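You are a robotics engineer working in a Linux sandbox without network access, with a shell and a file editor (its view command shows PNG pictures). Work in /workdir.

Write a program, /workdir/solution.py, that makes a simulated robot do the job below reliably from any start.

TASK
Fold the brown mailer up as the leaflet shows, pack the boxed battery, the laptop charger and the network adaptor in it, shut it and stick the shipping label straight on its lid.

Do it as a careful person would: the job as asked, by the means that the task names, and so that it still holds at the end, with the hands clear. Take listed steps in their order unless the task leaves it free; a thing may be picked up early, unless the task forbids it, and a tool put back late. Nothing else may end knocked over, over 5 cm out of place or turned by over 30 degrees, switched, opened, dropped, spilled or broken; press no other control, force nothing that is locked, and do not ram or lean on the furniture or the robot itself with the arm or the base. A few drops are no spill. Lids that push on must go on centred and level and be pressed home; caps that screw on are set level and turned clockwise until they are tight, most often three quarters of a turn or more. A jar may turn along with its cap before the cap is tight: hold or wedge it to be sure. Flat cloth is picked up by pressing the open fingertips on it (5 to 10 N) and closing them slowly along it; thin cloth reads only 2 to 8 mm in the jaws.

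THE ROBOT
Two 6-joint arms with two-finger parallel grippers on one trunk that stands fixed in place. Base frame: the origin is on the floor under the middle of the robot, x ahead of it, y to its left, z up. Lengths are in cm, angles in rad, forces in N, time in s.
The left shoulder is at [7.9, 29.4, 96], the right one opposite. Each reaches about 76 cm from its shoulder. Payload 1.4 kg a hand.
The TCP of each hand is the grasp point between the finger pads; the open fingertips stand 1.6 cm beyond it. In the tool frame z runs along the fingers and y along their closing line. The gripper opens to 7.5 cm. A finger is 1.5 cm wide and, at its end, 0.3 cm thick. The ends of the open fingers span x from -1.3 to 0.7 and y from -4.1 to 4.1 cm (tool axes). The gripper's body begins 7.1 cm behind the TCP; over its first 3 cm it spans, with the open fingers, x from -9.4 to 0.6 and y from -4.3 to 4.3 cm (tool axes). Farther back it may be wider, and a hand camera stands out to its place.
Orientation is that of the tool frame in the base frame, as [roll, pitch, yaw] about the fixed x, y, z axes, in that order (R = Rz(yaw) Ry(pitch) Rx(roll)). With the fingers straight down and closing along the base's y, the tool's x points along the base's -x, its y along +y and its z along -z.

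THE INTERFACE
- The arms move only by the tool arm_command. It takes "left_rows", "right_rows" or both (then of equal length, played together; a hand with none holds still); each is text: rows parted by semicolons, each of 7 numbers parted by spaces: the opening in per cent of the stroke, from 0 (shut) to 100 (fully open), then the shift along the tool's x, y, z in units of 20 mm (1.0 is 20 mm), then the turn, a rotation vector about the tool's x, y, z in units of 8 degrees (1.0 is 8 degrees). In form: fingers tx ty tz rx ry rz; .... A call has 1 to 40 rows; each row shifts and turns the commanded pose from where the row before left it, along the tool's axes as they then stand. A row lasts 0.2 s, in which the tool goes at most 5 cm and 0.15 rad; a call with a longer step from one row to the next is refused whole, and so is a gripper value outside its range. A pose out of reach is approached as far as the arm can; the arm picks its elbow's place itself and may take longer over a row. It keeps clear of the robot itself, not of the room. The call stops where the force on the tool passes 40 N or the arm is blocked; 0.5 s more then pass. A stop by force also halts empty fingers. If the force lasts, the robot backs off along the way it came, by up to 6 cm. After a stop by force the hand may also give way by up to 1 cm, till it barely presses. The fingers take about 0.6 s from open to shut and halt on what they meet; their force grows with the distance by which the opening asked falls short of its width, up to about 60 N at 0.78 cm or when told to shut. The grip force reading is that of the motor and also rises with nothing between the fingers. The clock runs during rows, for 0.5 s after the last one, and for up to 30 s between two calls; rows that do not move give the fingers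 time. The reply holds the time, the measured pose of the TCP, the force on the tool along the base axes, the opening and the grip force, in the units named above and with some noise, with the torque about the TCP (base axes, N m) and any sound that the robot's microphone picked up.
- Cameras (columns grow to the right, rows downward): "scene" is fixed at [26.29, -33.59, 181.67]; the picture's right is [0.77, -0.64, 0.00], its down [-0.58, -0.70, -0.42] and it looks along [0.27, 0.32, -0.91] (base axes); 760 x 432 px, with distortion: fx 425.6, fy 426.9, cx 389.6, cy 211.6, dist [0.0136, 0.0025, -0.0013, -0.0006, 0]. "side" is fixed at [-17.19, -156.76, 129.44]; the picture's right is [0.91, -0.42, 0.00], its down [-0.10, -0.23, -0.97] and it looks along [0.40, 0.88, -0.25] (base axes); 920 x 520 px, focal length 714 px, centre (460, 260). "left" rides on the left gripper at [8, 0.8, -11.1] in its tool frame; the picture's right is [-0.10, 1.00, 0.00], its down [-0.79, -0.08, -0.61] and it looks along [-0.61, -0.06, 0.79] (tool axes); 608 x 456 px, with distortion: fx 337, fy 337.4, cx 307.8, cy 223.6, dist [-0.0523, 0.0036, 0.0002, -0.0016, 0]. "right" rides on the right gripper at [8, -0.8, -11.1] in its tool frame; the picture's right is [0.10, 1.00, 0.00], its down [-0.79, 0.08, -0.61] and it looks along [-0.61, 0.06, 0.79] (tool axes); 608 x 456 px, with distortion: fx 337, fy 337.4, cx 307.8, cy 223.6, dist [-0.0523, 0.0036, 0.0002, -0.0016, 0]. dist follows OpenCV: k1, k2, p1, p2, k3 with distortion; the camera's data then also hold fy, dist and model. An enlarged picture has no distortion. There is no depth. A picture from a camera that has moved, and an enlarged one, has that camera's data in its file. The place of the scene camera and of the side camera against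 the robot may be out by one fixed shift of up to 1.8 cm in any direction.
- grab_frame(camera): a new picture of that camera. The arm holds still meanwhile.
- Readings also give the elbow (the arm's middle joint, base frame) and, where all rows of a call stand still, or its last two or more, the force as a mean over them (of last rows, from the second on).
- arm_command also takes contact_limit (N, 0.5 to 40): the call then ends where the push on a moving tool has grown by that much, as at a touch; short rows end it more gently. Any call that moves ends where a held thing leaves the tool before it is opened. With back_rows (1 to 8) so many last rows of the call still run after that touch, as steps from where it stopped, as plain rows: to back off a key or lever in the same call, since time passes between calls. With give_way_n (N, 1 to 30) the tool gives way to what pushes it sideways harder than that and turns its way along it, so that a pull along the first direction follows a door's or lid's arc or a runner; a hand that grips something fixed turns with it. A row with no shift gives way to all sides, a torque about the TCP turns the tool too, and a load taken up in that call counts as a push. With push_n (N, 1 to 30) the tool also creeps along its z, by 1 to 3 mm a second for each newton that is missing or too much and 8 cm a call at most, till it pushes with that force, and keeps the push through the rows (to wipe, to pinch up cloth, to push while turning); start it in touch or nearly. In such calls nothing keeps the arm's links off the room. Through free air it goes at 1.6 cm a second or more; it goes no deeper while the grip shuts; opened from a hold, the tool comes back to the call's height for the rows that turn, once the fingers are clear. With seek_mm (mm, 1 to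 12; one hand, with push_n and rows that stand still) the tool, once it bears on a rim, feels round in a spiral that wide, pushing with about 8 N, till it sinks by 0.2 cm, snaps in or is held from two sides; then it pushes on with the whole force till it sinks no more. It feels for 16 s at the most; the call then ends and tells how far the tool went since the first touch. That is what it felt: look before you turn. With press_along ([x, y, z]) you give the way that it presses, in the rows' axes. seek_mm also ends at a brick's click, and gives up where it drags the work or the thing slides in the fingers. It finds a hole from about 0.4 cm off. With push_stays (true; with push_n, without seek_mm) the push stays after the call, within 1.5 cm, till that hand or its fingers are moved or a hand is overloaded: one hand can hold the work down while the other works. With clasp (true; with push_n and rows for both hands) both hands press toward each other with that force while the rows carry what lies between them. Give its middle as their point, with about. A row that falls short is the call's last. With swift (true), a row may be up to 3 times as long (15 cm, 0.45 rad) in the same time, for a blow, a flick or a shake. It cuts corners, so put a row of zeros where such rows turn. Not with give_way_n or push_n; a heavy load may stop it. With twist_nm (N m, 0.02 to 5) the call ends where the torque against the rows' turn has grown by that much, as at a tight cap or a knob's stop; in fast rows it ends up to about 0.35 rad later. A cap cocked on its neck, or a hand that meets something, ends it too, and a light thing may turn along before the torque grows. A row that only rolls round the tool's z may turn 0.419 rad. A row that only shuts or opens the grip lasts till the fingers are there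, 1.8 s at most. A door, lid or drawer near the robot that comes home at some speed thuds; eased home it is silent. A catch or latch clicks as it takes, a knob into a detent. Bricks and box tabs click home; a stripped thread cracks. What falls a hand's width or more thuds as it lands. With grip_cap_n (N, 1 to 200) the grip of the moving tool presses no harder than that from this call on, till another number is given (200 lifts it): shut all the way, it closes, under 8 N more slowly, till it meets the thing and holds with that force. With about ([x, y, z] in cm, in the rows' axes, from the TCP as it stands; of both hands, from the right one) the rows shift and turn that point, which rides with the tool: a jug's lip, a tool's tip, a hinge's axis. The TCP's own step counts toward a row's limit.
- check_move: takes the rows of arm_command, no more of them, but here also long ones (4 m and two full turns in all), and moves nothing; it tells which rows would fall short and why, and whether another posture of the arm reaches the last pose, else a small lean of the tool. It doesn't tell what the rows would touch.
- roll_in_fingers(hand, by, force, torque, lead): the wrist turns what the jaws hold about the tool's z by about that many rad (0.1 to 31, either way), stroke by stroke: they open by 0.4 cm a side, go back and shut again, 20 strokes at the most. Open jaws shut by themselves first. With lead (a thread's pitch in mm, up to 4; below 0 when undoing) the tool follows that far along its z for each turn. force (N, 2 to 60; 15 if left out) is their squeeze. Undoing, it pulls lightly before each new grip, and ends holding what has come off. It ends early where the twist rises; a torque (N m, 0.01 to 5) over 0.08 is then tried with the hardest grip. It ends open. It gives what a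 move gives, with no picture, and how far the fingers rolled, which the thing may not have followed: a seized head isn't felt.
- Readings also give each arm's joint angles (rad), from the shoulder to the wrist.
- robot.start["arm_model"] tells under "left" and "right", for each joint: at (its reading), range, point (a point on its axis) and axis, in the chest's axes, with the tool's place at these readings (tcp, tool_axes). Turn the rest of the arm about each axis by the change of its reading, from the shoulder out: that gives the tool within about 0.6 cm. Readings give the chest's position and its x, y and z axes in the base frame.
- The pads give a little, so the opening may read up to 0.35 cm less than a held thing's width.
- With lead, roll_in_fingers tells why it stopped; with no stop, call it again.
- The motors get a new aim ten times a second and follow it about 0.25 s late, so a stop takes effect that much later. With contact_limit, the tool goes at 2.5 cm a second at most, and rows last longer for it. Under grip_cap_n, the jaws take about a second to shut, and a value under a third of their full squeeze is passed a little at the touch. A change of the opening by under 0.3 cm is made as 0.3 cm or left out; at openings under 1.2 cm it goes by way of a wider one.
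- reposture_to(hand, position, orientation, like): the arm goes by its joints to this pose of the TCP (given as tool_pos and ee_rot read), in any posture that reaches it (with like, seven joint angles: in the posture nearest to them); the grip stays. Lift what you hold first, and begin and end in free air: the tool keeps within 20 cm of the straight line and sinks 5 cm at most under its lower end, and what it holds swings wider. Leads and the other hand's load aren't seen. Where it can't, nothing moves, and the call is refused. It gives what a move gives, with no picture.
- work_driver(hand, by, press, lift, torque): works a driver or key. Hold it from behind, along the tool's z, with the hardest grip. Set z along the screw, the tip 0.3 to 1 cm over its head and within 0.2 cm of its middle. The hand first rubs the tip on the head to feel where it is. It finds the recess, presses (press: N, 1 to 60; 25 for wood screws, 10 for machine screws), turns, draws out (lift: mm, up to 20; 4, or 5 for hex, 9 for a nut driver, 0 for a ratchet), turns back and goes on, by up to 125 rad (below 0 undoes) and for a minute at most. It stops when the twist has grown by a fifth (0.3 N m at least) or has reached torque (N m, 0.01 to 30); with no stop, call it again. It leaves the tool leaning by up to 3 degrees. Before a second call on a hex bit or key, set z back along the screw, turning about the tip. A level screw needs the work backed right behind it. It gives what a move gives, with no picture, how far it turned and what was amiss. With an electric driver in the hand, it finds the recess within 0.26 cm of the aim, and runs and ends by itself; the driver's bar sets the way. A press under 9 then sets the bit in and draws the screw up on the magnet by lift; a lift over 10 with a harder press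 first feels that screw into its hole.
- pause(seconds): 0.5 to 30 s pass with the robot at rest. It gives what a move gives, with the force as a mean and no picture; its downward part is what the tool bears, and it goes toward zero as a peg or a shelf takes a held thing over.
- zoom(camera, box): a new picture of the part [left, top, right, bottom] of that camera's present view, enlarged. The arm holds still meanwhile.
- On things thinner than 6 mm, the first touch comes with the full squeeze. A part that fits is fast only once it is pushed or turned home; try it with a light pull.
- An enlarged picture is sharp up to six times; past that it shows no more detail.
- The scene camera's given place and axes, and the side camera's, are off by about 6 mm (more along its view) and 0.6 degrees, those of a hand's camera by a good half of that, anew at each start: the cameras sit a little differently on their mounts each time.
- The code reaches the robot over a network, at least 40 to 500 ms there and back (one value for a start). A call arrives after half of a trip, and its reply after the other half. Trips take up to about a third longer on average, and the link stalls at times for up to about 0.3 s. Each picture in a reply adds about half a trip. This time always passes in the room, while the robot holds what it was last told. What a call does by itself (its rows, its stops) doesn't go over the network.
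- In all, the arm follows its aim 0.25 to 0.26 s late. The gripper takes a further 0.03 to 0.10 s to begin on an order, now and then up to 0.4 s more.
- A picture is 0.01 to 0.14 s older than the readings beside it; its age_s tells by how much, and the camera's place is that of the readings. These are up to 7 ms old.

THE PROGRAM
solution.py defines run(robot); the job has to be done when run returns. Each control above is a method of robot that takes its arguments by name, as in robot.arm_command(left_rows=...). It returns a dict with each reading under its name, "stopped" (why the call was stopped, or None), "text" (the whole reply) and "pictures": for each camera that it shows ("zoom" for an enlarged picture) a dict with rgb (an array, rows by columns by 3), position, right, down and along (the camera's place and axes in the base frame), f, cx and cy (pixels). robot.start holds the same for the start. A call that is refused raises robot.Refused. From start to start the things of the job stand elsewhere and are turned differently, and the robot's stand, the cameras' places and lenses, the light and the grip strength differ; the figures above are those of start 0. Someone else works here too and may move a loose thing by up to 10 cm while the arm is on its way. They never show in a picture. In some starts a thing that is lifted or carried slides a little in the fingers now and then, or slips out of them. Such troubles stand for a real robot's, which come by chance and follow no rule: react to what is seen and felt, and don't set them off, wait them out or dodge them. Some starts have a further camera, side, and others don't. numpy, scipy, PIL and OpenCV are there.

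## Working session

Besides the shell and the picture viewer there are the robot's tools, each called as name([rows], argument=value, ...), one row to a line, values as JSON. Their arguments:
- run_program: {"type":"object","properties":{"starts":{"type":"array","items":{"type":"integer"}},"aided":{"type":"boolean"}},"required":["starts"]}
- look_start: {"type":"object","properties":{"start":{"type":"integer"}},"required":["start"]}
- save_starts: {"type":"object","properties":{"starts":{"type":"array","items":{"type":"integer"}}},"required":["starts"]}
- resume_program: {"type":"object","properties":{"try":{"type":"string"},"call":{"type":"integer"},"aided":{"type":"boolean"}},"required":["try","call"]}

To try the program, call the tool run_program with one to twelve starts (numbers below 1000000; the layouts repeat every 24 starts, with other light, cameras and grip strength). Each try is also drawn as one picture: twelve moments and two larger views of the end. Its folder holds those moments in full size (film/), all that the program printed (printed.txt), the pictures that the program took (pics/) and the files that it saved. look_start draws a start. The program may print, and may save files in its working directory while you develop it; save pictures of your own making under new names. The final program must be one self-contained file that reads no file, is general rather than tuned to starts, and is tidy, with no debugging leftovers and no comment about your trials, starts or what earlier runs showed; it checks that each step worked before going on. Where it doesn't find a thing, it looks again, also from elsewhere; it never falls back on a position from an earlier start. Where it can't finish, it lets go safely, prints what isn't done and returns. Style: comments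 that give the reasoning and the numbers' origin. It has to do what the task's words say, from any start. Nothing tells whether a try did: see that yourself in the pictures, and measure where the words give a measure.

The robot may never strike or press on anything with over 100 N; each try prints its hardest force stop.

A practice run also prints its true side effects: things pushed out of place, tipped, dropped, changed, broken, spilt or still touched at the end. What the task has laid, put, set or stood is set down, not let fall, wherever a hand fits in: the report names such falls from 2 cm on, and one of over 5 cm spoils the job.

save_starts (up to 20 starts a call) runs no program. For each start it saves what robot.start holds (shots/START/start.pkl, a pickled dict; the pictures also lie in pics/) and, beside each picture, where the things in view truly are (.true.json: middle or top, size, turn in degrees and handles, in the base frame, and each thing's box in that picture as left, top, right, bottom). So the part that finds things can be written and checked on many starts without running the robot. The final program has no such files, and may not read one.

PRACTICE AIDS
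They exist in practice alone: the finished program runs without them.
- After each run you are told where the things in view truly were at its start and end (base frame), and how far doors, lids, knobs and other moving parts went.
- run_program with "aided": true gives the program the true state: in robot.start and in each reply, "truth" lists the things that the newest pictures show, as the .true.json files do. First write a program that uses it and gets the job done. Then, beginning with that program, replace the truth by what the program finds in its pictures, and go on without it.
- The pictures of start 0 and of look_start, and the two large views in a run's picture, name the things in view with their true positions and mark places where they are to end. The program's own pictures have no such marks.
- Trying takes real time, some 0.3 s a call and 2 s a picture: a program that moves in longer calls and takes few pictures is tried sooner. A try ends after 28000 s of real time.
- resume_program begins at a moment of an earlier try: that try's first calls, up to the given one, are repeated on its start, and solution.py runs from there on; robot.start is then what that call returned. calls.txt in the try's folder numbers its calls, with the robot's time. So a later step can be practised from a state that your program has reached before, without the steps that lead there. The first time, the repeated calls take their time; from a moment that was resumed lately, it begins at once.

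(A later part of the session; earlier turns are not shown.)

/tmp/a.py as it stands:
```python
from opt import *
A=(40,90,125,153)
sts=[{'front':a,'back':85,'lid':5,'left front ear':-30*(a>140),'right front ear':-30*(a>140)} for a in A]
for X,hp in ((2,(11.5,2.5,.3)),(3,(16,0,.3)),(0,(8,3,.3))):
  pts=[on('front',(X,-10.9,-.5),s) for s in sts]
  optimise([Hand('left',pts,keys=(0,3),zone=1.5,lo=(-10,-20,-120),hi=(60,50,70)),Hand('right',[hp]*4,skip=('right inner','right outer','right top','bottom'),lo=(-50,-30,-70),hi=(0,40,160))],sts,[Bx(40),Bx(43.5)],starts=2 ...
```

```bash
cd /workdir; cp old/solution_173.py solution.py; cat src/56_place.py
```

```text
# ---------------------------------------------------------------------------
# Making room: before each step the mailer is brought to a place where the
# hands can do that step, and the items are moved out of their way
# ---------------------------------------------------------------------------
PIVOT = pose(p=(0, 3, 0))  # the blank needs the least room when it turns about this point
# The inside corners of the blank's right half: where a fingertip sits in each, which way it opens, and how wide
# the slit behind it is. A fingertip that fits into that slit wedges there, and takes the blank along when it rises.
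CORNERS = ((14.9, -5.6, -45, 0.2), (14.9, 5.6, 45, 0.2), (11.7, 12.45, 5, 1.1), (9.7, 21.55, 35, 0))
# The corners of the shut fingers, at their end and 3 cm up.
FINGER_END = np.array([(x, s * y, z) for back, y, z in ((-0.6, 0.3, 1.6), (-3.3, 0.72, -1.4))
                       for x in (back, 0.7) for s in (1, -1)])


def low_rim(angles):
    rim = rim_of(mailer_parts(pose(), angles))[::2]
    return rim[rim[:, 2] < 9]


def work_balls(cell, B, needs):
    """The arms at the poses that a step needs (pairs of a side and a pose), and their room to the joints' ends."""
    solved = [(side, *cell.arms.cal[side].solve(B @ mirror(side, T))) for side, T in needs]
    return (np.vstack([arm_balls(side, q, hand_balls(side, 20)) for side, q, _ in solved]),
            15 * min(room for _, _, room in solved))


def best_place(cell, needs, lenience=0.0):
    """The place with the best margins for a step, and what it is worth; the present one if that is nearly as good."""
    floor, planes, rim = Floor(cell, cell.fixtures()), planes_of(cell.fixtures()), low_rim(cell.angles)

    def worth(B):
        # The front crease has to lie on the table. A finger that starts just off the table would catch on its edge.
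        margin = min(floor.gap(apply(B, rim)), floor.inside(apply(B, [(-10, -4.9, 0), (10, -4.9, 0)])) + 1.5)
        if cell.angles["front"] < 10:
            margin = min(margin, abs(floor.inside(apply(B, (0, -12.9, 0)))) + 0.6)
        if margin > 0:
            balls, room = work_balls(cell, B, needs)
            margin = min(margin, room, gap_to_trunk(balls) + 1.5, gaps(balls, planes).min())
        return min(margin, 3) - 0.02 * np.linalg.norm((level(B) - (41, 0, -math.pi / 2)) * (1, 1, 20))

    here = worth(cell.B)
    if here > 2 - lenience:
        return cell.B, here
    places = [flat_pose(x, y, rad(yaw), TABLE_Z) for x in np.arange(36, 46, 1.5) for y in np.arange(-10, 18, 2.5)
              for yaw in range(-110, -64, 7)]
    best = max(places, key=worth)
    return (cell.B, here) if here > worth(best) - 0.7 - lenience else (best, worth(best))


def slide_path(cell, goal):
    """Closely spaced poses that take the mailer to the goal, past the feeder and the leaflet."""
    floor, rim, flat = Floor(cell, cell.fixtures()), low_rim(cell.angles), cell.lid_lies_flat()
    start, end = level(cell.B @ PIVOT), level(goal @ PIVOT)

    def pose_at(node):
        return flat_pose(*node, TABLE_Z) @ inv(PIVOT)

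    def margin(node):
        B = pose_at(node)
        return min(floor.gap(apply(B, rim)), floor.inside(apply(B, (0, 6 * flat, 0))) - 2 - 3 * flat)

    def line(a, b):
        return np.linspace(a, b, math.ceil(np.linalg.norm((b - a)[:2]) / 1.4 + abs(b - a)[2] / 0.09) + 1)[1:]

    turn = wrap(end[2] - start[2])
    for wanted, turn in itertools.product((2.5, 1.2, 0.4), (turn, turn - math.copysign(2 * math.pi, turn))):
        end[2] = start[2] + turn
        tight = [margin(start), margin(end)]

        def free(node):
            return margin(node) > min(wanted, *(g - 0.6 + 0.1 * np.linalg.norm((node - e) * (1, 1, 15))
                                                for g, e in zip(tight, (start, end))))

        spots = [np.array([x, y, start[2] + turn * t]) for x in range(36, 53, 4) for y in range(-12, 13, 4)
                 for t in np.linspace(0, 1, 2 + int(abs(turn) / 0.7))]
        route = cheapest_route([start, end] + list(filter(free, spots)), (1, 1, 15), lambda a, b: all(map(free, line(a, b))))
        if route:
            return [cell.B] + [pose_at(node) for a, b in zip(route, route[1:]) for node in line(a, b)]
    raise Trouble("there is no room to slide the mailer")


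def ramp(T, toward):
    """How high above its lowest point the shut fingers first meet an edge. From 0.3 cm on they would ride over the card."""
    points = FINGER_END @ T[:3, :3].T
    return points[np.argmax(points @ (toward - 1.3 * UP)), 2] - points[:, 2].min()


class Track:
    """The way of one hand's fingertips in a corner of the blank, as far along a path as that hand can go."""

    def __init__(self, cell, path, side, seat, out, slit, turn):
        rate, floor = cell.rater(side, 0, ["mailer"]), Floor(cell, [])
        points = np.array([apply(B, seat) for B in path])
        self.seat, self.out, self.poses, self.ways, self.balls, self.worth = seat, out, [], [], [], []
        for k, (B, point) in enumerate(zip(path, points)):
            way = unit(points[min(k + 2, len(path) - 1)] - points[max(k - 2, 0)] + 1e-6)
            T = trailing(cell, side, point, turn)
            first = shifted(T, B[:3, :3] @ out * 1.6 * (k == 0))
            margin = min(rate([first]), floor.inside(apply(first, TIP)) + 0.3)
            # A rubber tip that is pushed over the table digs in once it is 17 degrees ahead of its wrist,
            # though a short stroke can't build up much force even then.
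            if margin < 0.8 or (T[:3, 2] @ way > 0.25 and k > 4):
                break
            if np.ptp(FINGER_END[:4] @ T[:3, :3].T @ B[:3, :3] @ np.cross(UP, out)) < slit + 0.15:
                break
            riding = max(ramp(T, -B[:3, :3] @ rot(UP * a) @ out) for a in (-0.85, 0.85))
            self.worth.append(np.interp(riding, (0.15, 0.3), (1, 0.2)) + 0.02 * min(margin, 3))
            self.poses.append(T)
            self.ways.append(way)
            q = solve_arm(side, shifted(first, UP * 3 * (k == 0)))[0]
            self.balls.append(np.vstack([arm_balls(side, q, hand_balls(side, 0))[::2], upper_arm(side, q)]))


def best_tracks(cell, path):
    """Tracks for both hands, in corners that face each other, and how many steps of the path they make."""
    raised = max(cell.angles["front"], cell.angles["bottom"]) > 12
    tracks = {side: [Track(cell, path, side, np.array([s * x, y, 0.1]), rot(UP * rad(way)) @ X * (s, 1, 1), slit, turn)
                     for x, y, way, slit in CORNERS if y > 10 or not raised for s in (1, -1) for turn in range(-90, 91, 30)]
              for side in SIDES}
    options = []
    for left, right in itertools.product(*tracks.values()):
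        line, count = unit(right.seat - left.seat + 1e-6), min(len(left.poses), len(right.poses))
        if count > 1 and min(right.out @ line, -left.out @ line) > 0.78:
            worth = np.minimum.accumulate(np.minimum(left.worth[:count], right.worth[:count]))
            options.append((worth, left, right))
    best = (0, 0, None)
    for worth, left, right in sorted(options, key=lambda option: -option[0].sum()):
        if worth.sum() > best[0]:
            count = next((k for k in range(len(worth)) if gap_between(left.balls[k], right.balls[k]) < 6.8), len(worth))
            if count > 1 and worth[:count].sum() > best[0]:
                best = (worth[:count].sum(), count, dict(left=left, right=right))
    if best[2] is None:
        raise Trouble("the hands can't reach the blank")
    note("slide", best[1], len(path), "%.1f" % best[0], [t.seat[:2] for t in best[2].values()])
    return best[2], best[1]


def slide_blank(cell, path):
    """Fingertips can't drag card over the table. So they stand on the table and clamp it between two of its corners."""
    arms, (tracks, count) = cell.arms, best_tracks(cell, path[:26])
    line = tracks["right"].seat - tracks["left"].seat

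    def beside(side, k, height):
        return shifted(tracks[side].poses[k], path[k][:3, :3] @ tracks[side].out * 1.6 + UP * height)

    def clamping(side, k, ahead):
        # The push ahead makes up for the drag of the tips, which have to bear on the table.
        inward = path[k][:3, :3] @ unit(line) * (1 if side == "left" else -1)
        return shifted(tracks[side].poses[k], sunk[side]), 3.5 * inward + ahead * tracks[side].ways[k] - 4 * UP

    for side in SIDES:
        cell.go(side, beside(side, 0, 4), 0)
    arms.move_both(lambda s: [beside(s, 0, 1)], 5)
    level_push = {s: arms.settle(s) * (1, 1, 0) for s in SIDES}
    arms.move_both(lambda s: [(beside(s, 0, 0), level_push[s] - UP * force) for force in (0, 6)], 5)
    [say(Hand(cell, s), "down") for s in SIDES]
    # The arms are stiff up and down, so a few millimetres of error in the table's height would undo that push.
    sunk = {s: -UP * arms.lag(s)[2] for s in SIDES}
    for steps in np.array_split(range(count), math.ceil(count / 7)):
        arms.move_both(lambda s: [clamping(s, k, 3.5 * (k > 0)) for k in (steps[0], *steps, steps[-1])], 8)
        cell.B = path[steps[-1]]
        tips = [apply(arms.at(s), TIP) for s in SIDES]
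        slipped = np.linalg.norm(line) - np.linalg.norm(tips[1] - tips[0])
        note("  ", steps[-1], "slipped %.1f" % slipped, *[arms.lag(s) for s in SIDES])
        if abs(slipped) > 1.6:
            break
    # A finger that has slipped into a slit or under the card has to come out by as much before it rises.
    out = {s: cell.B[:3, :3] @ tracks[s].out * (1.2 + np.clip(slipped, 0, 2.5)) for s in SIDES}
    arms.move_both(lambda s: [arms.at(s)] + [shifted(arms.at(s), out[s] + UP * z) for z in (0.4, 0.4, 5)], 6)
    for side in SIDES:
        cell.go_home(side)


def slide_by_wall(cell, path, side):
    hand = Hand(cell, side)
    pinch(hand)
    held = on_front_wall(88)
    cell.arms.move(side, [B @ mirror(side, shifted(held, UP * 0.2)) for B in path + path[-1:] * 2], 8)
    cell.B = path[-1]
    hand.move([(held, -15 * UP)])


def slide_shut(cell, path):
    """The shut box is clamped by its ends, between the fingertips of both hands."""
    arms, T = cell.arms, tool((10.8, 0, 3), (-30, 20, -8))

    def clamping(side, B, ahead):
        held = B @ mirror(side, T)
        way = unit((path[-1] @ mirror(side, T) - held)[:3, 3] + 1e-6)
        return held, B[:3, 0] * (10 if side == "left" else -10) + ahead * way

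    for side in SIDES:
        Hand(cell, side).go(shifted(T, X * 3), 0)
    arms.move_both(lambda s: [cell.B @ mirror(s, T), clamping(s, cell.B, 0)] + [clamping(s, B, 3) for B in path[1:-1]]
                   + [clamping(s, path[-1], 0)] * 2, 5)
    cell.B = path[-1]
    arms.move_both(lambda s: [arms.at(s), cell.B @ mirror(s, shifted(T, X * 4))], 6)
    for side in SIDES:
        cell.go_home(side)


def make_room(cell, needs, holder=None):
    """Slide the mailer and set items aside until the hands are free for the poses that a step needs."""
    cell.needs, slides = needs, 0
    for _ in range(16):
        # A slide ends within about 1 cm and 4 degrees, so there is no use in asking for the very best place.
        goal = best_place(cell, needs, 0.4 * min(slides, 3))[0]
        if goal is not cell.B: note("place", pp(cell.B), "->", pp(goal))
        path = [goal] if goal is cell.B else slide_path(cell, goal)
        balls = work_balls(cell, goal, needs)[0]
        swept = [(slab, B @ T) for B in path for slab, T in mailer_parts(pose(), cell.angles) if T[2, 3] < 9]
        busy = Floor(cell, swept, balls[balls[:, 2] - balls[:, 3] < TABLE_Z + 3.5])
        in_the_way = [name for name, T in cell.items.items() if busy.gap(rim_of(item_parts(name, T))) < 1.2]
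        try:
            if in_the_way:
                unpinch(cell)
                name = max(in_the_way, key=lambda name: ease_of_picking(cell, name, cell.items[name]) > 0)
                note("aside", name, pp(cell.items[name]))
                put_aside(cell, name, busy, goal)
                locate(cell, name)
                continue
            if goal is cell.B:
                return
            slides += 1
            if cell.lid_lies_flat():
                if any(cell.arms.push[side].any() for side in SIDES):
                    cell.back_off()
                    inspect(cell, [])
                slide_blank(cell, path)
            elif cell.angles["lid"] > 85:
                slide_shut(cell, path)
            else:
                slide_by_wall(cell, path, cell.pinching or holder or "left")
        except Trouble as trouble:
            cell.recover(trouble)
            for name in set(ITEM_SIZES) - set(cell.packed):
                locate(cell, name)
        inspect(cell, [])
    raise Trouble("could not make room for the hands")
```

```bash
cd /workdir; cat src/53_items.py src/90_run.py
```

```text
# ---------------------------------------------------------------------------
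# Handling the battery, the charger and the adaptor
# ---------------------------------------------------------------------------
GRIP_FORCE = 20  # enough for their weight, and gentle on the battery's carton
# The hand's camera sees the whole of an item from here (given in the frame of the grasp).
OVER_GRASP = pose(p=(4, 0, -12))
# Across the item's middle, with the fingertips 0.7 cm above its underside; a slight lean costs least.
GRASPS = [(flat_pose(0, 0, turn) @ tool((0, 0, 0.7), (-lean, 0, 90)), abs(lean - 15) * 0.02)
          for lean in range(-10, 41, 10) for turn in (0, math.pi)]


class Floor:
    """How far each point of the table lies from some parts and balls, seen from above."""

    def __init__(self, cell, parts, balls=()):
        self.table, free = cell.table, np.ones((280, 280), np.uint8)
        for slab, T in parts:
            cv2.fillConvexPoly(free, cv2.convexHull(self.pixels(apply(T, slab.corners))), 0)
        for ball in balls:
            cv2.circle(free, self.pixels(ball).tolist(), math.ceil(2 * ball[3]), 0, -1)
        self.map = cv2.distanceTransform(free, cv2.DIST_L2, 5) / 2

    @staticmethod
    def pixels(points):
        return np.int32(np.clip(np.round((points[..., :2] + (0, 70)) * 2), 0, 279))

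    def gap(self, points):
        u, v = self.pixels(points).T
        return float(self.map[v, u].min())

    def inside(self, points):
        """How far points lie from the table's edge."""
        x0, x1, y0, y1 = self.table
        return min((points[..., :2] - (x0, y0)).min(), ((x1, y1) - points[..., :2]).min())


def rim_of(parts):
    return np.vstack([apply(T, slab.rim) for slab, T in parts])


def other_items(cell, name):
    return [part for other, T in cell.items.items() if other != name for part in item_parts(other, T)]


def same_way_round(T, like):
    return T if T[:3, 0] @ like[:3, 0] > 0 else T @ flat_pose(0, 0, math.pi)


def locate(cell, name):
    """Look for an item where it was, and else all over the table."""
    if name in cell.items:
        last = cell.items.pop(name)
        view = cell.look_down(square_round(last, 22))
        mask_known(cell, view)
        T = find_item(view, name, last[:2, 3], 13)
        if T is not None:
            cell.items[name] = same_way_round(T, last)
            return
    if cell.pinching:
        unpinch(cell)
    look_for(cell, lambda: name in cell.items, lambda view: survey(cell, view, [name]))
    if name not in cell.items:
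        raise Trouble("the %s is nowhere to be seen" % name)


def wide_enough(name):
    return min(100, (ITEM_SIZES[name][1] + 2.4) / STROKE)


def pick_options(cell, name, T):
    """(margin, side, grasp) for the ways in which an item that lies at T can be picked up."""
    options = []
    for side in SIDES:
        rate = cell.rater(side, wide_enough(name), [name])
        for G, cost in GRASPS:
            margin = rate([T @ G, shifted(T @ G, UP * 3), T @ G @ OVER_GRASP])
            if margin > 0.6:
                options.append((min(margin, 2.5) - cost, side, G))
    return sorted(options, key=lambda option: -option[0])


def ease_of_picking(cell, name, T):
    return max([option[0] for option in pick_options(cell, name, T)], default=0)


def trailing(cell, side, point, turn, way=0.0):
    """Shut fingertips at a point, on their way over the table. As far as the reach allows they trail the wrist,
    which is 25.6 cm from them: ahead of it they would dig in."""
    out = (point - apply(cell.arms.cal[side].foot, SHOULDER[side])) * (1, 1, 0)
    wrist = out + 8 * way
    back = (out - wrist * min(1, 46.5 / np.linalg.norm(wrist))) / 25.6
    down = math.sqrt(max(1 - back @ back, 0.2))
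    return tool(point, frame(back - UP * down, -out) @ rot(UP * rad(turn)))


def nudge(cell, name):
    """Push an item that can't be grasped where it lies a little way toward a place where it can."""
    T, (length, width, _) = cell.items[name], ITEM_SIZES[name]
    floor, best = Floor(cell, cell.fixtures() + mailer_parts(cell.B, cell.angles)), (0.3, None)
    for heading in np.radians(np.arange(0, 360, 30)):
        way = rot(UP * heading) @ X
        behind = 1 / max(abs(way[0]) / length * 2, abs(way[1]) / width * 2)
        after = T @ pose(p=way * 6)
        rim = rim_of(item_parts(name, after))
        if floor.inside(rim) < 2 or floor.gap(rim) < 1:
            continue
        points = apply(T, [UP * 0.6 - way * (behind + 2.5), UP * 0.6 + way * (6 - behind)])
        nearer = min(np.linalg.norm((T[:3, 3] - s)[:2]) for s in SHOULDER.values()) \
            - min(np.linalg.norm((after[:3, 3] - s)[:2]) for s in SHOULDER.values())
        worth = 0.1 * nearer + ease_of_picking(cell, name, after)
        for side, turn in itertools.product(SIDES, (0, 90, -90)):
            poses = [trailing(cell, side, point, turn, T[:3, :3] @ way / 2) for point in points]
            margin = cell.rater(side, 0, [name])([shifted(poses[0], UP * 4), *poses])
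            if margin > 0.5 and min(margin, 1.5) + worth > best[0]:
                best = (min(margin, 1.5) + worth, side, poses)
    if best[1] is None:
        raise Trouble("the %s is out of reach" % name)
    _, side, (start, end) = best
    cell.go(side, shifted(start, UP * 4), 0)
    cell.arms.move(side, [start, end, end, blend(end, start, 0.4), shifted(blend(end, start, 0.4), UP * 4)], 5)
    cell.go_home(side)


def look_at_item(cell, name, side):
    """A hand's picture, less the panels of the mailer that stand before the item, and whether there are any."""
    view = cell.look_from(side)
    eye, rim = view.T[:3, 3], rim_of(item_parts(name, cell.items[name]))
    before = [part for part in mailer_parts(cell.B, cell.angles) if first_hit(eye, rim - eye, planes_of([part])).min() < 1]
    # So near the camera, half a centimetre of error in a panel's place is some 20 pixels.
    view.clear *= 1 - cv2.dilate(view.shadow(before), np.ones((41, 41)))
    return view, bool(before)


def pick_up(cell, name, side, G):
    """Grasp and lift an item, after a last look from close by."""
    arms, last = cell.arms, cell.items[name]
    cell.go(side, last @ G @ OVER_GRASP, wide_enough(name))
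    view, hidden = look_at_item(cell, name, side)
    T = find_item(view, name, last[:2, 3], 4)
    if T is None and hidden:
        T = refit_item([view], name, last)
    if T is None or np.linalg.norm(same_way_round(T, last) - last) > 2.5:
        raise Trouble("the %s is not where it was" % name)
    cell.items[name] = same_way_round(T, last)
    T = cell.items[name] @ G
    arms.move(side, [T @ pose(p=-UP * 3)], 10)
    push = arms.settle(side)
    view = look_at_item(cell, name, side)[0]
    seen = refit_item([view], name, cell.items[name])
    audit_item(cell, "pick", [view], name, cell.items[name], seen)
    # Table or cardboard where the item should be means that it has been moved; only its dark parts could pass for them.
    if view.area(item_parts(name, seen), (view.maps["thing"] < -0.5) & (view.bright > 70)) > 8:
        raise Trouble("the %s has been moved" % name)
    T = seen @ G
    arms.move(side, [(T @ pose(p=-UP * 3), push)] * 2 + [(T, push)], 6)
    if arms.lag(side)[2] < -0.9:
        raise Trouble("a finger has come down on the %s" % name)
    arms.set_opening(side, 0, 7, grip_cap_n=GRIP_FORCE)
    say(Hand(cell, side), "grip " + name)
    if min(abs(arms.width(side) + 0.15 - size) for size in ITEM_SIZES[name][1:]) > 0.5:
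        raise Trouble("the %s is not between the fingers" % name)
    cell.holding = side
    del cell.items[name]
    arms.move(side, [shifted(T, UP * 2.8)], 6, carrying=True)


def as_load(name, G):
    return placed(inv(G), np.column_stack([rim_of(item_parts(name, pose()))[::2],
                                           np.full(len(ITEM_SLABS[name].rim[::2]), ITEM_SIZES[name][2] / 2)]))


def let_go(cell, side, opening):
    cell.holding = None
    cell.arms.set_opening(side, opening)
    cell.arms.move(side, [shifted(cell.arms.aim[side], UP * 9)], 7)


def put_aside(cell, name, busy, B, suits=lambda spot: True):
    """Move an item off the busy floor, to a handy place that stays so while the mailer is folded at B."""
    T, options = cell.items[name], pick_options(cell, name, cell.items[name])
    if not options:
        return nudge(cell, name)
    taken = Floor(cell, cell.fixtures() + other_items(cell, name))
    # The ends of the blank and the hands that fold them will need this much; behind the lid no hand can get at it.
    wanted, behind = Floor(cell, [(block(68, 32, 1), B)]), Floor(cell, [(block(36, 30, 1), B @ pose(p=Y * 15))])
    spots = []
    for x, y, yaw in itertools.product(np.arange(22, 61, 1.5), range(-58, 59, 2), np.radians((0, 45, 90, 135))):
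        spot = flat_pose(x, y, yaw, TABLE_Z)
        rim = rim_of(item_parts(name, spot))
        room = min(busy.gap(rim), taken.gap(rim) - 1.5, busy.inside(rim) + 1)
        reach = np.hypot(x - 6, abs(y) - 30)
        if room > 1.9 and 22 < reach < 56:
            worth = min(room, 4) + min(wanted.gap(rim), 2) + 3 * min(behind.gap(rim), 2) - 0.15 * max(reach - 46, 0)
            spots.append((worth - 0.05 * np.linalg.norm(spot - T), spot))
    for _, spot in sorted(spots, key=lambda spot: -spot[0])[:600]:
        ways = ((side, G, goal) for _, side, G in options[:8] for goal in (spot, spot @ flat_pose(0, 0, math.pi))
                if cell.rater(side, wide_enough(name), [name])([goal @ G, shifted(goal @ G, UP * 9)]) > 1)
        # It has to be easy to pick up again.
        way = ease_of_picking(cell, name, spot) > 1.8 and suits(spot) and next(ways, None)
        if way:
            side, G, goal = way
            pick_up(cell, name, side, G)
            cell.go(side, shifted(goal @ G, UP * 2.8), margin=1.8, speed=14, load=as_load(name, G))
            cell.arms.move(side, [goal @ G] * 2, 5, carrying=True)
            let_go(cell, side, wide_enough(name))
            cell.items[name] = goal
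            return cell.go_home(side)
    raise Trouble("there is no place for the %s" % name)


# ---------------------------------------------------------------------------
# The job
# ---------------------------------------------------------------------------
def get_ready(cell):
    for tries_left in (2, 1, 0):
        try:
            look_round(cell)
            calibrate(cell)
            # With the scene camera put right, everything is measured again.
            return look_round(cell)
        except Trouble as trouble:
            if not tries_left:
                raise
            cell.recover(trouble)


def fold_ends(cell):
    # A locked end makes the mailer too stiff to get under the other one, so both are raised first.
    for side in ("right", "left"):
        raise_end(cell, Hand(cell, side))
    for side in ("left", "right"):
        roll_end(cell, Hand(cell, side))
    # With their ears caught at both ends, the long walls stand upright for good.
    cell.locked.update(UPRIGHT)
    cell.angles.update(UPRIGHT, lid=cell.angles["lid"] + cell.angles["back"] - UPRIGHT["back"])


def pack_all(cell):
    open_wide(cell)
    for name in BERTHS:
        pack(cell, name)


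STEPS = {"find the things": get_ready, "fold up the front and back walls": fold_walls, "fold in the ears": fold_in_ears,
         "fold and lock the end walls": fold_ends, "pack the three items": pack_all, "shut the mailer": close_up,
         "stick on the label": stick_label}


def run(robot):
    cell, todo = Cell(robot), list(STEPS)
    try:
        while todo:
            STEPS[todo[0]](cell)
            print("Done: %s." % todo.pop(0))
    except (Trouble, robot.Refused) as trouble:
        print("Stopped: %s. Not done: %s." % (trouble, "; ".join(todo)))
        cell.back_off()
```

```bash
cd /workdir; cat src/40_cell.py src/30_motion.py
```

```text
# ---------------------------------------------------------------------------
# The work cell: what is known to lie where, looking at it, and getting round it
# ---------------------------------------------------------------------------
def home_pose(side, y=36):
    """High up in front of the arm's own shoulder, where it hides little of the table."""
    return pose(frame([0.2, 0, -1], [-1, 0, 0]), (27, y if side == "left" else -y, 97))


class Cell:
    def __init__(self, robot):
        self.robot, self.arms = robot, Arms(robot)
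        self.rng = np.random.default_rng(0)
        self.tints = {camera: [] for camera in ("scene", *SIDES)}
        self.overhead = View(robot.start["pictures"]["scene"], self.tints["scene"])
        self.overhead_error = np.zeros(6)
        self.table = (20.0, 90.0, -60.0, 60.0)  # least and greatest x and y
        self.B, self.angles = None, dict.fromkeys(CREASES, 0.0)
        self.locked = {}  # the angles of creases that can't move any more
        self.items, self.label, self.leaflet = {}, None, []
        self.packed = []
        self.pinching, self.pinched = None, None  # the hand that holds the mailer, and by which panel
        self.holding = None  # the hand that carries an item
        self.needs = []  # pairs of a side and a pose at the mailer that the present step calls for

    # ----- pictures -----
    def overhead_pose(self, given, error):
        return shifted(about(given[:3, 3], error[:3]), error[3:]) @ given

    def mask_robot(self, view, own=None):
        for side in SIDES:
            view.hide(self.arms.balls(side) + (0, 0, 0, 0.1 if side == own else 0.8))
        if own:
            view.clear[max(0, round(view.c[1] + 0.31 * view.f[1])):] = 0  # the gripper's rails
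        return view

    def look_down(self, points=None):
        """A picture from the scene camera, enlarged to these points."""
        if points is None:
            picture = self.robot.grab_frame(camera="scene")["pictures"]["scene"]
        else:
            pixels = self.overhead.project(points, self.overhead_pose(self.overhead.T, self.overhead_error))
            low = np.clip(pixels.min(0) - 8, 0, self.overhead.size - 40)
            high = np.clip(pixels.max(0) + 8, low + 40, self.overhead.size)
            picture = self.robot.zoom(camera="scene", box=[*low.tolist(), *high.tolist()])["pictures"]["zoom"]
        view = View(picture, self.tints["scene"])
        view.given, view.whole = view.T, points is None
        view.T = self.overhead_pose(view.given, self.overhead_error)
        return self.mask_robot(view)

    def look_from(self, side):
        """A picture from a hand's camera, once the arm has come to rest."""
        self.arms.wait(0.5)
        view = View(self.robot.grab_frame(camera=side)["pictures"][side], self.tints[side])
        view.given, view.reading, view.whole = view.T, self.arms.reading(side), False
        view.T = self.arms.cal[side].camera_pose(view.reading, view.given)
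        return self.mask_robot(view, side)

    def peer(self, side, eye, target):
        """A hand's picture of a point from about this place, or None if the arm can't get there."""
        gap, best = self.clearance(side, 0), (1.5, None)
        for roll in np.radians(np.arange(0, 360, 20)):
            # What the fingers leave free of the picture lies 24 degrees off their direction.
            R = frame(target - eye, UP) @ rot(UP * roll) @ rot([0, rad(24), 0])
            T = pose(R, eye - R @ (8, 0, -11.1))
            q, room = self.arms.cal[side].solve(T)
            worth = min(15 * room, gap(q) - 2, 4) + 0.3 * abs(math.cos(roll))
            if room > 0.1 and worth > best[0]:
                best = (worth, T)
        if best[1] is not None:
            self.go(side, best[1], 0, margin=3, speed=25)
            return self.look_from(side)

    # ----- keeping clear -----
    def fixtures(self):
        return self.leaflet + ([] if self.label is None else feeder_parts(self.label))

    def obstacles(self, without=()):
        parts = self.fixtures() + [(FEEDER, pose())]  # a stand-in on the floor, so that there is always one
        if "label" in without:
            parts = [part for part in parts if part[0] is not LABEL]
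        if self.B is not None and "mailer" not in without:
            parts += mailer_parts(self.B, self.angles)
        return planes_of(parts + [p for name, T in self.items.items() if name not in without for p in item_parts(name, T)])

    def clearance(self, side, opening, without=(), load=None, working=False):
        """A function that tells how far the arm stays from everything, given its joint angles.
        At work the fingertips may touch the table, gaps near them count for more, and the other arm is left out."""
        planes, other = self.obstacles(without), self.arms.balls(OTHER[side])
        hand = np.vstack([hand_balls(side, opening)] + ([] if load is None else [load]))
        from_tips = np.linalg.norm(np.abs(hand[:, :3] - TIP) - (0, opening * STROKE / 2, 0), axis=1)
        from_tips = np.pad(from_tips, (0, len(WRIST) + len(WRIST_LINK) + len(FOREARM)), constant_values=99)
        weight = 1 / np.clip(from_tips / 8, 0.3, 1) if working else 1

        def gap(q):
            balls = arm_balls(side, q, hand)
            _, y, z, r = balls.T
            table = z - r - TABLE_Z + 9 * working * (from_tips < 2)
            # Walls and furniture may stand right beside the table.
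            room = 6 + min((y - r).min() - self.table[2], self.table[3] - (y + r).max())
            return min((np.minimum(gaps(balls, planes), table) * weight).min(), gap_to_trunk(balls) + 1, room,
                       np.inf if working else gap_between(np.vstack([balls, upper_arm(side, q)]), other) - 2)
        return gap

    def rater(self, side, opening, without=()):
        """A function that rates working poses by their least margin (cm; 1 rad to a joint's end counts as 15)."""
        gap = self.clearance(side, opening, without, working=True)

        def rate(poses):
            solved = [self.arms.cal[side].solve(T) for T in poses]
            room = 15 * min(room for _, room in solved)
            return room if room < 0 else min(room, *(gap(q) for q, _ in solved))
        return rate

    def go(self, side, T, opening=None, margin=2.5, speed=22, without=(), load=None):
        """Through free air to a pose, along straight lines in joint space, which never leave the arm's reach."""
        opening = self.arms.opening[side] if opening is None else opening
        gap, start = self.clearance(side, opening, without, load), self.arms.aim[side]
        ends = [solve_arm(side, E)[0] for E in (start, T)]
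        if solve_arm(side, T)[1] < 0:
            raise Trouble("the %s hand can't reach its work" % side)
        tight = [gap(q) for q in ends]

        def free(q):
            # Close to either end the way may be as narrow as that end is.
            return gap(q) > min(wanted, *(g - 0.3 + 0.15 * np.linalg.norm((q - e) * LEVERS) for g, e in zip(tight, ends)))

        def line(a, b, step):
            return np.linspace(a, b, math.ceil(np.linalg.norm((b - a) * LEVERS) / step) + 1)[1:]

        nodes, usable = [], []
        for E, d in itertools.product((start, T), (3, 7, 14)):
            for way in (UP, -E[:3, 2], UP - E[:3, 2], (-1, 0, 1), (0, 1 if side == "left" else -1, 0.5)):
                nodes.append(solve_arm(side, shifted(E, unit(way) * d))[0])
        nodes.append(solve_arm(side, home_pose(side))[0])
        for wanted, extra in ((margin, 0), (margin, 80), (0.9, 80)):
            nodes += [q + self.rng.normal(0, 8, 6) / LEVERS for q in self.rng.choice(ends + usable, extra)]
            usable = [q for q in nodes if solve_arm(side, chain(side, q)[-1])[1] > 0.1 and free(q)]
            route = cheapest_route(ends + usable, LEVERS, lambda a, b: all(map(free, line(a, b, 1.5))))
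            if route:
                break
        else:
            raise Trouble("the %s hand finds no free way" % side)
        waypoints = []
        for a, b in zip(route, route[1:]):
            # The arm cuts corners, so it rests for a row at each.
            waypoints += [chain(side, q)[-1] for q in (*line(a, b, speed * 0.19), b)]
        self.arms.move(side, waypoints + [T], speed, opening, carrying=load is not None)
        if np.linalg.norm(self.arms.lag(side)) > 3:
            self.arms.relax(side)
            raise Halted("the %s hand did not get where it was sent" % side)

    def go_home(self, side):
        if np.linalg.norm(self.arms.aim[side] - home_pose(side)) > 0.1:
            self.go(side, home_pose(side), speed=25)

    def back_off(self):
        """After trouble: let go of everything, and draw both hands out along their fingers and away.
        The hand that holds the mailer goes last, since sprung card may cling to the other one."""
        order, self.pinching = sorted(SIDES, key=lambda side: side == self.pinching), None
        for side in order:
            for _ in range(3):
                try:
                    if self.holding == side:
                        self.holding, T = None, self.arms.aim[side]
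                        if self.arms.width(side) > 1:
                            down = UP * (TABLE_Z + 0.7 - apply(T, TIP)[2])
                            self.arms.move(side, [shifted(T, down)], 3, contact_limit=12)
                    if self.arms.aim[side][2, 3] < TABLE_Z + 21:
                        self.arms.move(side, [self.arms.at(side)], 6)
                        if self.arms.width(side) > 0.15:
                            self.arms.set_opening(side, min(self.arms.width(side) / STROKE + 15, 100))
                        T = self.arms.aim[side]
                        self.arms.move(side, [shifted(T, -T[:3, 2] * 3), shifted(T, UP * 2 - T[:3, 2] * 8)], 6)
                    self.go_home(side)
                    break
                except Trouble:
                    continue
        self.angles["bottom"] = max(self.angles["back"], 0) * self.lid_lies_flat()

    def recover(self, trouble):
        print("Setback: %s." % trouble)
        self.back_off()

    def lid_lies_flat(self):
        """Let go, the mailer rests on its lid, the heavier half, until the back wall stands at some 45 degrees."""
        return self.angles["back"] < 45


# ---------------------------------------------------------------------------
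# Moving the arms. Their joints are springs, so a push is made by commanding
# each joint past its place by the torque wanted over its stiffness.
# ---------------------------------------------------------------------------
STIFFNESS = np.array([80.0, 80.0, 80.0, 10.0, 10.0, 10.0])  # N m/rad, from the tool's give against the table
TIP = np.array([0.0, 0.0, 1.6])
STROKE = 0.075  # cm of opening for one per cent
FULL_GRIP = 200  # lifts a cap on the grip force, which otherwise stays from one grip to the next
NO_PUSH = np.zeros(6)
LEVERS = np.array([45.0, 45.0, 35.0, 22.0, 18.0, 12.0])  # about how many cm the hand goes for a radian of each joint


def jacobian(side, q):
    """Metres that the fingertips move, and hundredths of a radian that they turn, for a radian of each joint."""
    frames = chain(side, q)
    tip = apply(frames[-1], TIP)
    axes = np.array([F[:3, :3] @ axis for F, axis in zip(frames, JOINT_AXES)])
    return np.hstack([np.cross(axes, [tip - F[:3, 3] for F in frames[:6]]), axes]).T / 100


def wrench(T, force, point):
    """A force at a point of the tool, as a force at the fingertips and a moment (N cm)."""
    return np.concatenate([force, np.cross(T[:3, :3] @ (point - TIP), force)])


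class Calibration:
    """How an arm truly stands: zero errors of its joints, a small tilt and shift of its foot,
    and the seat of its camera. The spreads follow the errors that the robot's description names."""
    SPREAD = np.array([rad(2)] * 6 + [rad(0.7)] * 2 + [0.7] * 3 + [rad(0.25)] * 3 + [0.2] * 3)

    def __init__(self, side, x=np.zeros(17)):
        self.side, self.x, self.offsets = side, x, x[:6]
        self.foot = shifted(about(SHOULDER[side], [x[6], x[7], 0]), x[8:11])
        self.seat = pose(rot(x[11:14]), x[14:17])

    def true_pose(self, reading):
        return self.foot @ chain(self.side, solve_arm(self.side, reading)[0] + self.offsets)[-1]

    def camera_pose(self, reading, given):
        return self.true_pose(reading) @ inv(reading) @ given @ self.seat

    def solve(self, T):
        """Joint angles for a true pose, and the room that is left there and at the command for it."""
        q, room = solve_arm(self.side, T)
        return q, min(room, solve_arm(self.side, inv(self.foot) @ T)[1])

    def command(self, T, push):
        q = solve_arm(self.side, inv(self.foot) @ T)[0] - self.offsets
        if push.any():
            q = q + jacobian(self.side, q).T @ push / STIFFNESS
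        return chain(self.side, np.clip(q, JOINT_LOW + 0.02, JOINT_HIGH - 0.02))[-1]


class Halted(Trouble):
    """The robot ended a move early."""


class Arms:
    """A waypoint is a true tool pose, or a tuple of that, a push (N; None for none) and perhaps an opening (%)."""

    def __init__(self, robot):
        self.robot, self.reply, self.clicked = robot, robot.start, False
        self.astray = set()  # arms whose commanded pose is no longer known exactly
        self.cal = {s: Calibration(s) for s in SIDES}
        self.cmd = {s: self.reading(s) for s in SIDES}
        self.aim = dict(self.cmd)
        self.push = {s: NO_PUSH for s in SIDES}
        self.opening = {s: min(self.width(s) / STROKE, 100) for s in SIDES}

    def reading(self, side):
        R = Rotation.from_euler("xyz", self.reply[side + "_ee_rot"]).as_matrix()
        return pose(R, self.reply[side + "_tool_pos"])

    def at(self, side):
        return self.cal[side].true_pose(self.reading(side))

    def lag(self, side, tip=TIP):
        """From where a point of the tool is to where it should be."""
        return apply(self.aim[side], tip) - apply(self.at(side), tip)

    def width(self, side):
        return self.reply[side + "_gripper_width"]

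    def calibrate(self, side, cal):
        self.cal[side] = cal
        self.aim[side] = cal.true_pose(self.cmd[side])

    def note(self, reply):
        self.reply = reply
        self.clicked |= bool(re.search("heard.*click", reply["text"]))

    def wait(self, seconds):
        self.note(self.robot.pause(seconds=seconds))

    def anchor(self, side):
        """Rows are steps from the last command, which is unknown after a stop; this names an absolute pose again."""
        T = self.cmd[side] = self.reading(side)
        self.astray.discard(side)
        try:
            self.note(self.robot.reposture_to(hand=side, position=T[:3, 3].tolist(),
                                              orientation=Rotation.from_matrix(T[:3, :3]).as_euler("xyz").tolist()))
        except self.robot.Refused:
            pass

    def relax(self, side):
        self.anchor(side)
        self.aim[side], self.push[side] = self.cal[side].true_pose(self.cmd[side]), NO_PUSH

    def steps(self, side, waypoints, speed, opening=None):
        """Waypoints cut up into (pose, push, opening) for each row of 0.2 s."""
        out, A, F = [], self.aim[side], self.push[side]
        g = self.opening[side] if opening is None else opening
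        for waypoint in waypoints:
            B, G, h = (*waypoint, g)[:3] if isinstance(waypoint, tuple) else (waypoint, None, g)
            G = NO_PUSH if G is None else np.concatenate([G, np.zeros(6 - len(G))])
            n = math.ceil(max(np.linalg.norm(B[:3, 3] - A[:3, 3]) / (speed * 0.2), np.linalg.norm((G - F)[:3]) / 2.5,
                              np.linalg.norm(rotvec(A[:3, :3].T @ B[:3, :3])) / min(0.13, 0.03 + speed * 0.01),
                              abs(h - g) / 12, 1) - 1e-6)
            out += [(blend(A, B, t), F + (G - F) * t, g + (h - g) * t) for t in np.arange(1, n + 1) / n]
            A, F, g = B, G, h
        return out

    def send(self, todo, options):
        """One call with as many of the steps as fit; gives the number of the step that each row belongs to."""
        rows, owners = {s: [] for s in todo[0]}, []
        for side in self.astray.intersection(rows):
            self.anchor(side)
        for k, step in enumerate(todo):
            goals = {s: self.cal[s].command(T, push) for s, (T, push, _) in step.items()}
            # The interface takes 40 rows of up to 5 cm and 0.15 rad.
            n = math.ceil(max(max(np.linalg.norm(D[:3, 3]) / 4.5, np.linalg.norm(rotvec(D[:3, :3])) / 0.14, 1)
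                              for D in (inv(self.cmd[s]) @ goal for s, goal in goals.items())))
            if owners and len(owners) + n > 40:
                break
            for s, goal in goals.items():
                for left in range(n, 0, -1):
                    D = inv(self.cmd[s]) @ blend(self.cmd[s], goal, 1 / left)
                    row = [np.clip(step[s][2], 0, 100), *(D[:3, 3] / 2.0), *(rotvec(D[:3, :3]) / rad(8))]
                    rows[s].append(" ".join("%.5f" % v for v in row))
                    self.cmd[s] = self.cmd[s] @ D
                self.cmd[s] = goal
                self.aim[s], self.push[s], self.opening[s] = step[s]
            owners += [k] * n
        self.note(self.robot.arm_command(**{s + "_rows": ";".join(r) for s, r in rows.items()}, **options))
        return owners

    def play(self, plans, carrying=False, **options):
        todo = [{s: plan[min(k, len(plan) - 1)] for s, plan in plans.items()}
                for k in range(max(map(len, plans.values())))]
        while todo:
            owners = self.send(todo, options)
            # The robot trims rows that come near its own body. A little of that does no harm to the soft arm's work,
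            # least of all to a hard push, which is sent some 4 cm past its place for each 10 N.
            trimmed = [float(cm) for cm in re.findall(r"short by ([\d.]+) cm", self.reply["text"])]
            harmless = 1.5 + 0.1 * max(np.linalg.norm(self.push[s][:3]) for s in plans)
            self.astray.update(plans if trimmed else ())
            stopped = self.reply["stopped"] or ("a row fell short" if max(trimmed, default=0) > harmless else None)
            if not stopped:
                todo = todo[owners[-1] + 1:]
            elif "left the tool" in stopped and not carrying:
                # The robot takes a panel that springs off a finger for a lost load. Both arms then stand
                # where they stopped, so the idle one has to take up its push again.
                row = re.search(r"row (\d+)", stopped)
                done = owners[min(int(row.group(1)), len(owners)) - 1 if row else -1]
                idle = {s: (self.aim[s], self.push[s], self.opening[s]) for s in SIDES}
                todo = [{**idle, **step} for step in todo[done:]]
                self.cmd = {s: self.reading(s) for s in SIDES}
            else:
                for s in SIDES:
                    self.relax(s)
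                raise Halted(stopped)

    def move(self, side, waypoints, speed=15, opening=None, **options):
        self.play({side: self.steps(side, waypoints, speed, opening)}, **options)

    def move_both(self, waypoints_of, speed=15, opening=None):
        self.play({s: self.steps(s, waypoints_of(s), speed, opening) for s in SIDES})

    def set_opening(self, side, opening, rows=3, **options):
        self.move(side, [(self.aim[side], self.push[side])] * rows, opening=opening, **options)

    def settle(self, side, **options):
        """Take out the arm's sag and the lag from its friction; gives the push that does it."""
        for _ in range(2):
            lag, J = self.lag(side), jacobian(side, solve_arm(side, self.aim[side])[0])[:3]
            give = 100 * J / STIFFNESS @ J.T + 0.1 * np.eye(3)  # cm/N, with a floor that keeps the push small
            if np.linalg.norm(lag) > 0.15:
                self.move(side, [(self.aim[side], self.push[side][:3] + np.linalg.solve(give, lag))] * 2, **options)
        return self.push[side][:3]

    def balls(self, side):
        """Where the arm is now."""
        q = solve_arm(side, self.at(side))[0]
        return np.vstack([arm_balls(side, q, hand_balls(side, self.width(side) / STROKE)), upper_arm(side, q)])
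```

```bash
cd /workdir; cat /tmp/v3.py; cat exp/dbg.py | head -80; cat exp/a.py; cat dev/brief.sh
```

```text
from state import *
import lib,time,sys,glob
from multiprocessing import Pool
lib.note=lambda *a: None
def sim(a):
    t,seed=a; rng=np.random.default_rng(seed); c=load(t,'ready'); load_cal(c,t,'ready'); c.items={}
    if seed: c.B=c.B@flat_pose(*rng.normal(0,(.4,.4,.01)))
    side=max(SIDES,key=lambda s:best_place(c,wall_needs(s))[1]); out=[]
    for n in range(12):
        goal=best_place(c,wall_needs(side),0.4*min(n,3))[0]
        if goal is c.B: return t,seed,' '.join(out)
        try: path=slide_path(c,goal); tr,count=best_tracks(c,path[:26])
        except Trouble as e: return t,seed,' '.join(out)+' FAIL '+pp(c.B)+str(e)[:20]
        c.B=path[count-1]@flat_pose(*rng.normal(0,(.8,.8,.05))); out.append('%d/%d%s'%(count,len(path),''.join({5.6:'',12.45:'V',21.55:'N'}[abs(x.seat[1])] for x in tr.values())))
    return t,seed,' '.join(out)+' LONG'
def tries():
    T={}
    for f in sorted(glob.glob('/workdir/runs/1[4-7]*/state_ready.pkl')):
        t=f.split('/')[3]; T[int(t.split('start')[1])%24]=t
    return T
if __name__=='__main__':
    T=tries(); ks=list(map(int,sys.argv[2:])) or sorted(T); n=int(sys.argv[1])
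    for r in Pool(2).imap(sim,[(T[k],s) for k in ks for s in range(n)]): print(int(r[0].split('start')[1])%24,*r,flush=True)
import pickle,base64,builtins,time,traceback,zlib
np.set_printoptions(precision=1,suppress=True,linewidth=220)
def log(*a):
    with open('log.txt','a') as f: builtins.print(*a,file=f)
def print(*a): builtins.print(*a); log('PRINT',*a)
RESUME={}
TR={}; TRN={}
NAMES={'battery':'boxed battery','charger':'laptop charger','adaptor':'network adaptor','label':'shipping label'}
LONG={n:{'front':'front wall','back':'back wall','flap':'tuck flap'}.get(n,n.replace('outer','outer wall').replace('inner','inner wall').replace(' top',' wall top').replace('wing','lid wing')) for n in CREASES}
class Counting:
    def __init__(s,robot): s._r=robot; s.n=0; s.start=robot.start; s.Refused=robot.Refused; s.pics=0; s.note(robot.start)
    def note(s,r):
        for t in r.get('truth',()):
            n=t['name'].replace('brown mailer ',''); TR[n]=t; TRN[n]=s.n
    def __getattr__(s,name):
        f=getattr(s._r,name)
        def g(**k):
            r=f(**k); s.n+=1; s.note(r); s.pics+=name in('zoom','grab_frame'); s.last=r
            m=re.search('heard[^\n]*',r['text'])
            if m: log('   ',s.n,m.group(0)[:40])
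            if r.get('stopped') and 'left the tool' not in r['stopped']: log('   STOP',s.n,r['stopped'][:110])
            m=re.search('[^\n]*short[^\n]*',r['text'])
            if m: log('   SHORT',s.n,m.group(0)[:160])
            return r
        return g
DEV={'G':np.eye(4)}
def true_pose_of(n,z=74.):
    t=TR[NAMES.get(n,n)]; return DEV['G']@flat_pose(*t['centre'][:2],rad(t['yaw']),z)
def true_box(): return true_pose_of('brown mailer')
def true_angles():
    A={n:TR[LONG[n]]['now'] for n in CREASES if LONG[n] in TR}; Bt=inv(DEV['G'])@true_box()
    for w,sg in (('front',-1),('back',1)):
        best=TRN.get(LONG[w],-1)
        for sd,k in (('left',-1),('right',1)):
            n='%s %s ear'%(sd,w)
            if TRN.get(n,-1)>best and TRN[n]==TRN['brown mailer']:
                best=TRN[n]; a=np.array(TR[n]['axis'])@Bt[:3,:3]*(-k)*sg; A[w]=math.degrees(math.atan2(a[2],a[1]*sg))
        if w=='back' and TRN.get('lid',-1)>best and TRN['lid']==TRN['brown mailer']:
            p=apply(inv(Bt),TR['lid']['pivot']); A[w]=math.degrees(math.atan2(p[2]-.15,p[1]-4.9))
    return A
def perr(T,U,m=360):
    d=inv(U)@T; return '%.1f %.1f %.1f'%(d[0,3],d[1,3],(math.degrees(yaw_of(d))+m/2)%m-m/2)
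def pp(T): return '%.1f %.1f %.0f'%(T[0,3],T[1,3],math.degrees(yaw_of(T)))
def short(n): return 'T' if n=='bottom' else ''.join(w[0] for w in n.split())+('l' if n=='flap' else '')
def angs(A): return ' '.join('%s%.0f'%(short(n),v) for n,v in A.items() if abs(v)>2)
def felt(arms,side):
    q=solve_arm(side,arms.reading(side))[0]; tq=(solve_arm(side,arms.cmd[side])[0]-q)*STIFFNESS; w=1/np.array([.3,.3,.3,.07,.07,.07])
    return np.linalg.lstsq(jacobian(side,q)[:3].T*w[:,None],tq*w,rcond=None)[0]
def say(hand,tag='',tip=TIP):
    c,side=hand.cell,hand.side; a=c.arms; Rb=c.B[:3,:3]*((1,1,1) if side=='right' else (-1,1,1)); A=true_angles() if TR else {}
    if TR and DEV.get('peek',0): c.robot.grab_frame(camera='scene'); A=true_angles()
    log('   ',tag,side[0],apply(hand.at,tip),'lag',hand.lag(tip),'F',(felt(a,side)@Rb).round(),'w%.2f'%a.width(side),*(['|',perr(true_box(),c.B),TR['brown mailer']['tilt'] or '',angs(A)] if TR and DEV.get('peek',0) else []))
def note(*a): log('  ',*a)
def signature(r): return (round(r['clock'],1),)+tuple(np.round(r['left_tool_pos'],1))
def save_state(c,done):
    d={k:v for k,v in c.__dict__.items() if k not in('robot','arms','overhead','rng')}; a={k:v for k,v in c.arms.__dict__.items() if k not in('robot','reply')}
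    a['cal']={s:k.x for s,k in a['cal'].items()}; d['leaflet']=[(s.outline,T) for s,T in c.leaflet]
    o={k:getattr(c.overhead,k) for k in('T','f','c','size')}
    pickle.dump(dict(cell=d,arms=a,over=o,done=done,n=c.robot.n,TR=TR,TRN=TRN,DEV=DEV,pos=c.arms.reply['left_tool_pos']+c.arms.reply['right_tool_pos']),open('state_%s.pkl'%done,'wb'))
def steps_run(robot,steps,dev={}):
    robot=Counting(robot); first=0; names=[n for n,_ in steps]
    pos=np.array(robot.start.get('left_tool_pos',[0]*3)+robot.start.get('right_tool_pos',[0]*3))
    sts=[pickle.loads(zlib.decompress(base64.b64decode(b))) for b in RESUME.values()] if robot.start.get('clock',1)>0.5 else []
    if sts:
        st=min(sts,key=lambda s:np.abs(pos-s['pos']).sum()); c=Cell.__new__(Cell); c.__dict__.update(st['cell']); c.robot=robot; [c.__dict__.setdefault(k,v) for k,v in dict(needs=[],packed=[],locked={},tints={k:[] for k in ('scene','left','right')},pinched="front",pinching=None,holding=None).items()]; c.rng=np.random.default_rng(0)
        c.leaflet=[(Slab(o,30),T) for o,T in c.leaflet]; c.overhead=View.__new__(View); c.overhead.__dict__.update(st['over'])
        a=c.arms=Arms.__new__(Arms); a.__dict__.update(st['arms']); a.astray=set(); a.robot=robot; a.reply=robot.start; a.cal={s:Calibration(s,x) for s,x in a.cal.items()}
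        robot.n=st['n']; TR.update(st['TR']); TRN.update(st['TRN']); DEV.update(st['DEV']); first=names.index(st['done'])+1
    else: c=Cell(robot)
    DEV['t0']=time.process_time(); DEV.update(dev)
    for n,f in steps[first:]:
        try: f(c)
        except Exception as e:
            log('FAIL',n,repr(e) if isinstance(e,Trouble) else traceback.format_exc()[-700:]); break
        c.arms.wait(.5); save_state(c,n)
        log('==',n,'n%d t%.0f p%d cpu%.0f'%(robot.n,c.arms.reply['clock'],robot.pics,time.process_time()-DEV['t0']),pp(c.B),'')
    return c
def d_cal_old(c):
    look_round(c); e=calibrate(c); log('  cal max',round(max(np.median(x) for x in e),2),len(e))
    if TR:
def d_ready(c):
    get_ready(c)
    if TR:
        DEV['G']=c.B@inv(true_box())
        log('  edge %.1f'%c.table[0],*['%s %s;'%(n[0],perr(T,true_pose_of(n),180)) for n,T in c.items.items()],perr(c.label,true_pose_of('label')))
def d_pack(c):
    pack_all(c)
    if TR: log('  packed',*map(item_in_box,ITEM_SIZES))
def d_label(c):
    try: stick_label(c)
    finally:
        t=TR.get('shipping label')
        if t: log('  label',apply(inv(true_box())@DEV['G'],t['centre']),'%.1f'%(t['yaw']-TR['brown mailer']['yaw']),t['tilt'],np.array(t['foot_top_z'])-74)
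def run(robot):
    steps_run(robot,[('ready',d_ready),('walls',fold_walls),('ears',fold_in_ears),('ends',fold_ends),('pack',d_pack),('close',close_up),('label',d_label)],dict(peek=0))
def _rec(s,t): log('   again',t); s.back_off()
Cell.recover=_rec
#!/bin/bash
cd /workdir; n=$(ls runs | tail -1 | cut -d_ -f1)
for d in runs/${1:-$n}_start${2:-*}; do echo "#### $d"; grep -E 'slip|again|FAIL|STOP|PRINT|ERR|moved|tilt|packed|^  label|lift|^== (close|label)|Error|File' $d/log.txt | cut -c1-${W:-150}; done
```

```bash
cd /workdir; ls runs/173_start137; cat runs/173_start137/printed.txt; grep -n "grip_cap" runs/173_start137/calls.txt | cut -c1-260 | head -30; sed -n 1,3p runs/173_start137/calls.txt | cut -c1-400
```

```text
calls.txt
film
film.png
pics
printed.txt
solution.py
Done: find the things.
Setback: stopped in row 3 (left hand): the force on the tool passed its limit at 40 N (the readings are from after the stop); the commanded pose is now the measured one.
Done: fold up the front and back walls.
Done: fold in the ears.
Done: fold and lock the end walls.
Setback: the charger is not between the fingers.
Still to do: pack the charger.
Setback: the charger is not between the fingers.
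Still to do: pack the charger.
Setback: the charger is not between the fingers.
Still to do: pack the charger.
Setback: the charger is not between the fingers.
Still to do: pack the charger.
Done: pack the three items.
Done: shut the mailer.
Done: stick on the label.
1 2.3 s arm_command
2 5.7 s arm_command
3 5.8 s grab_frame
```

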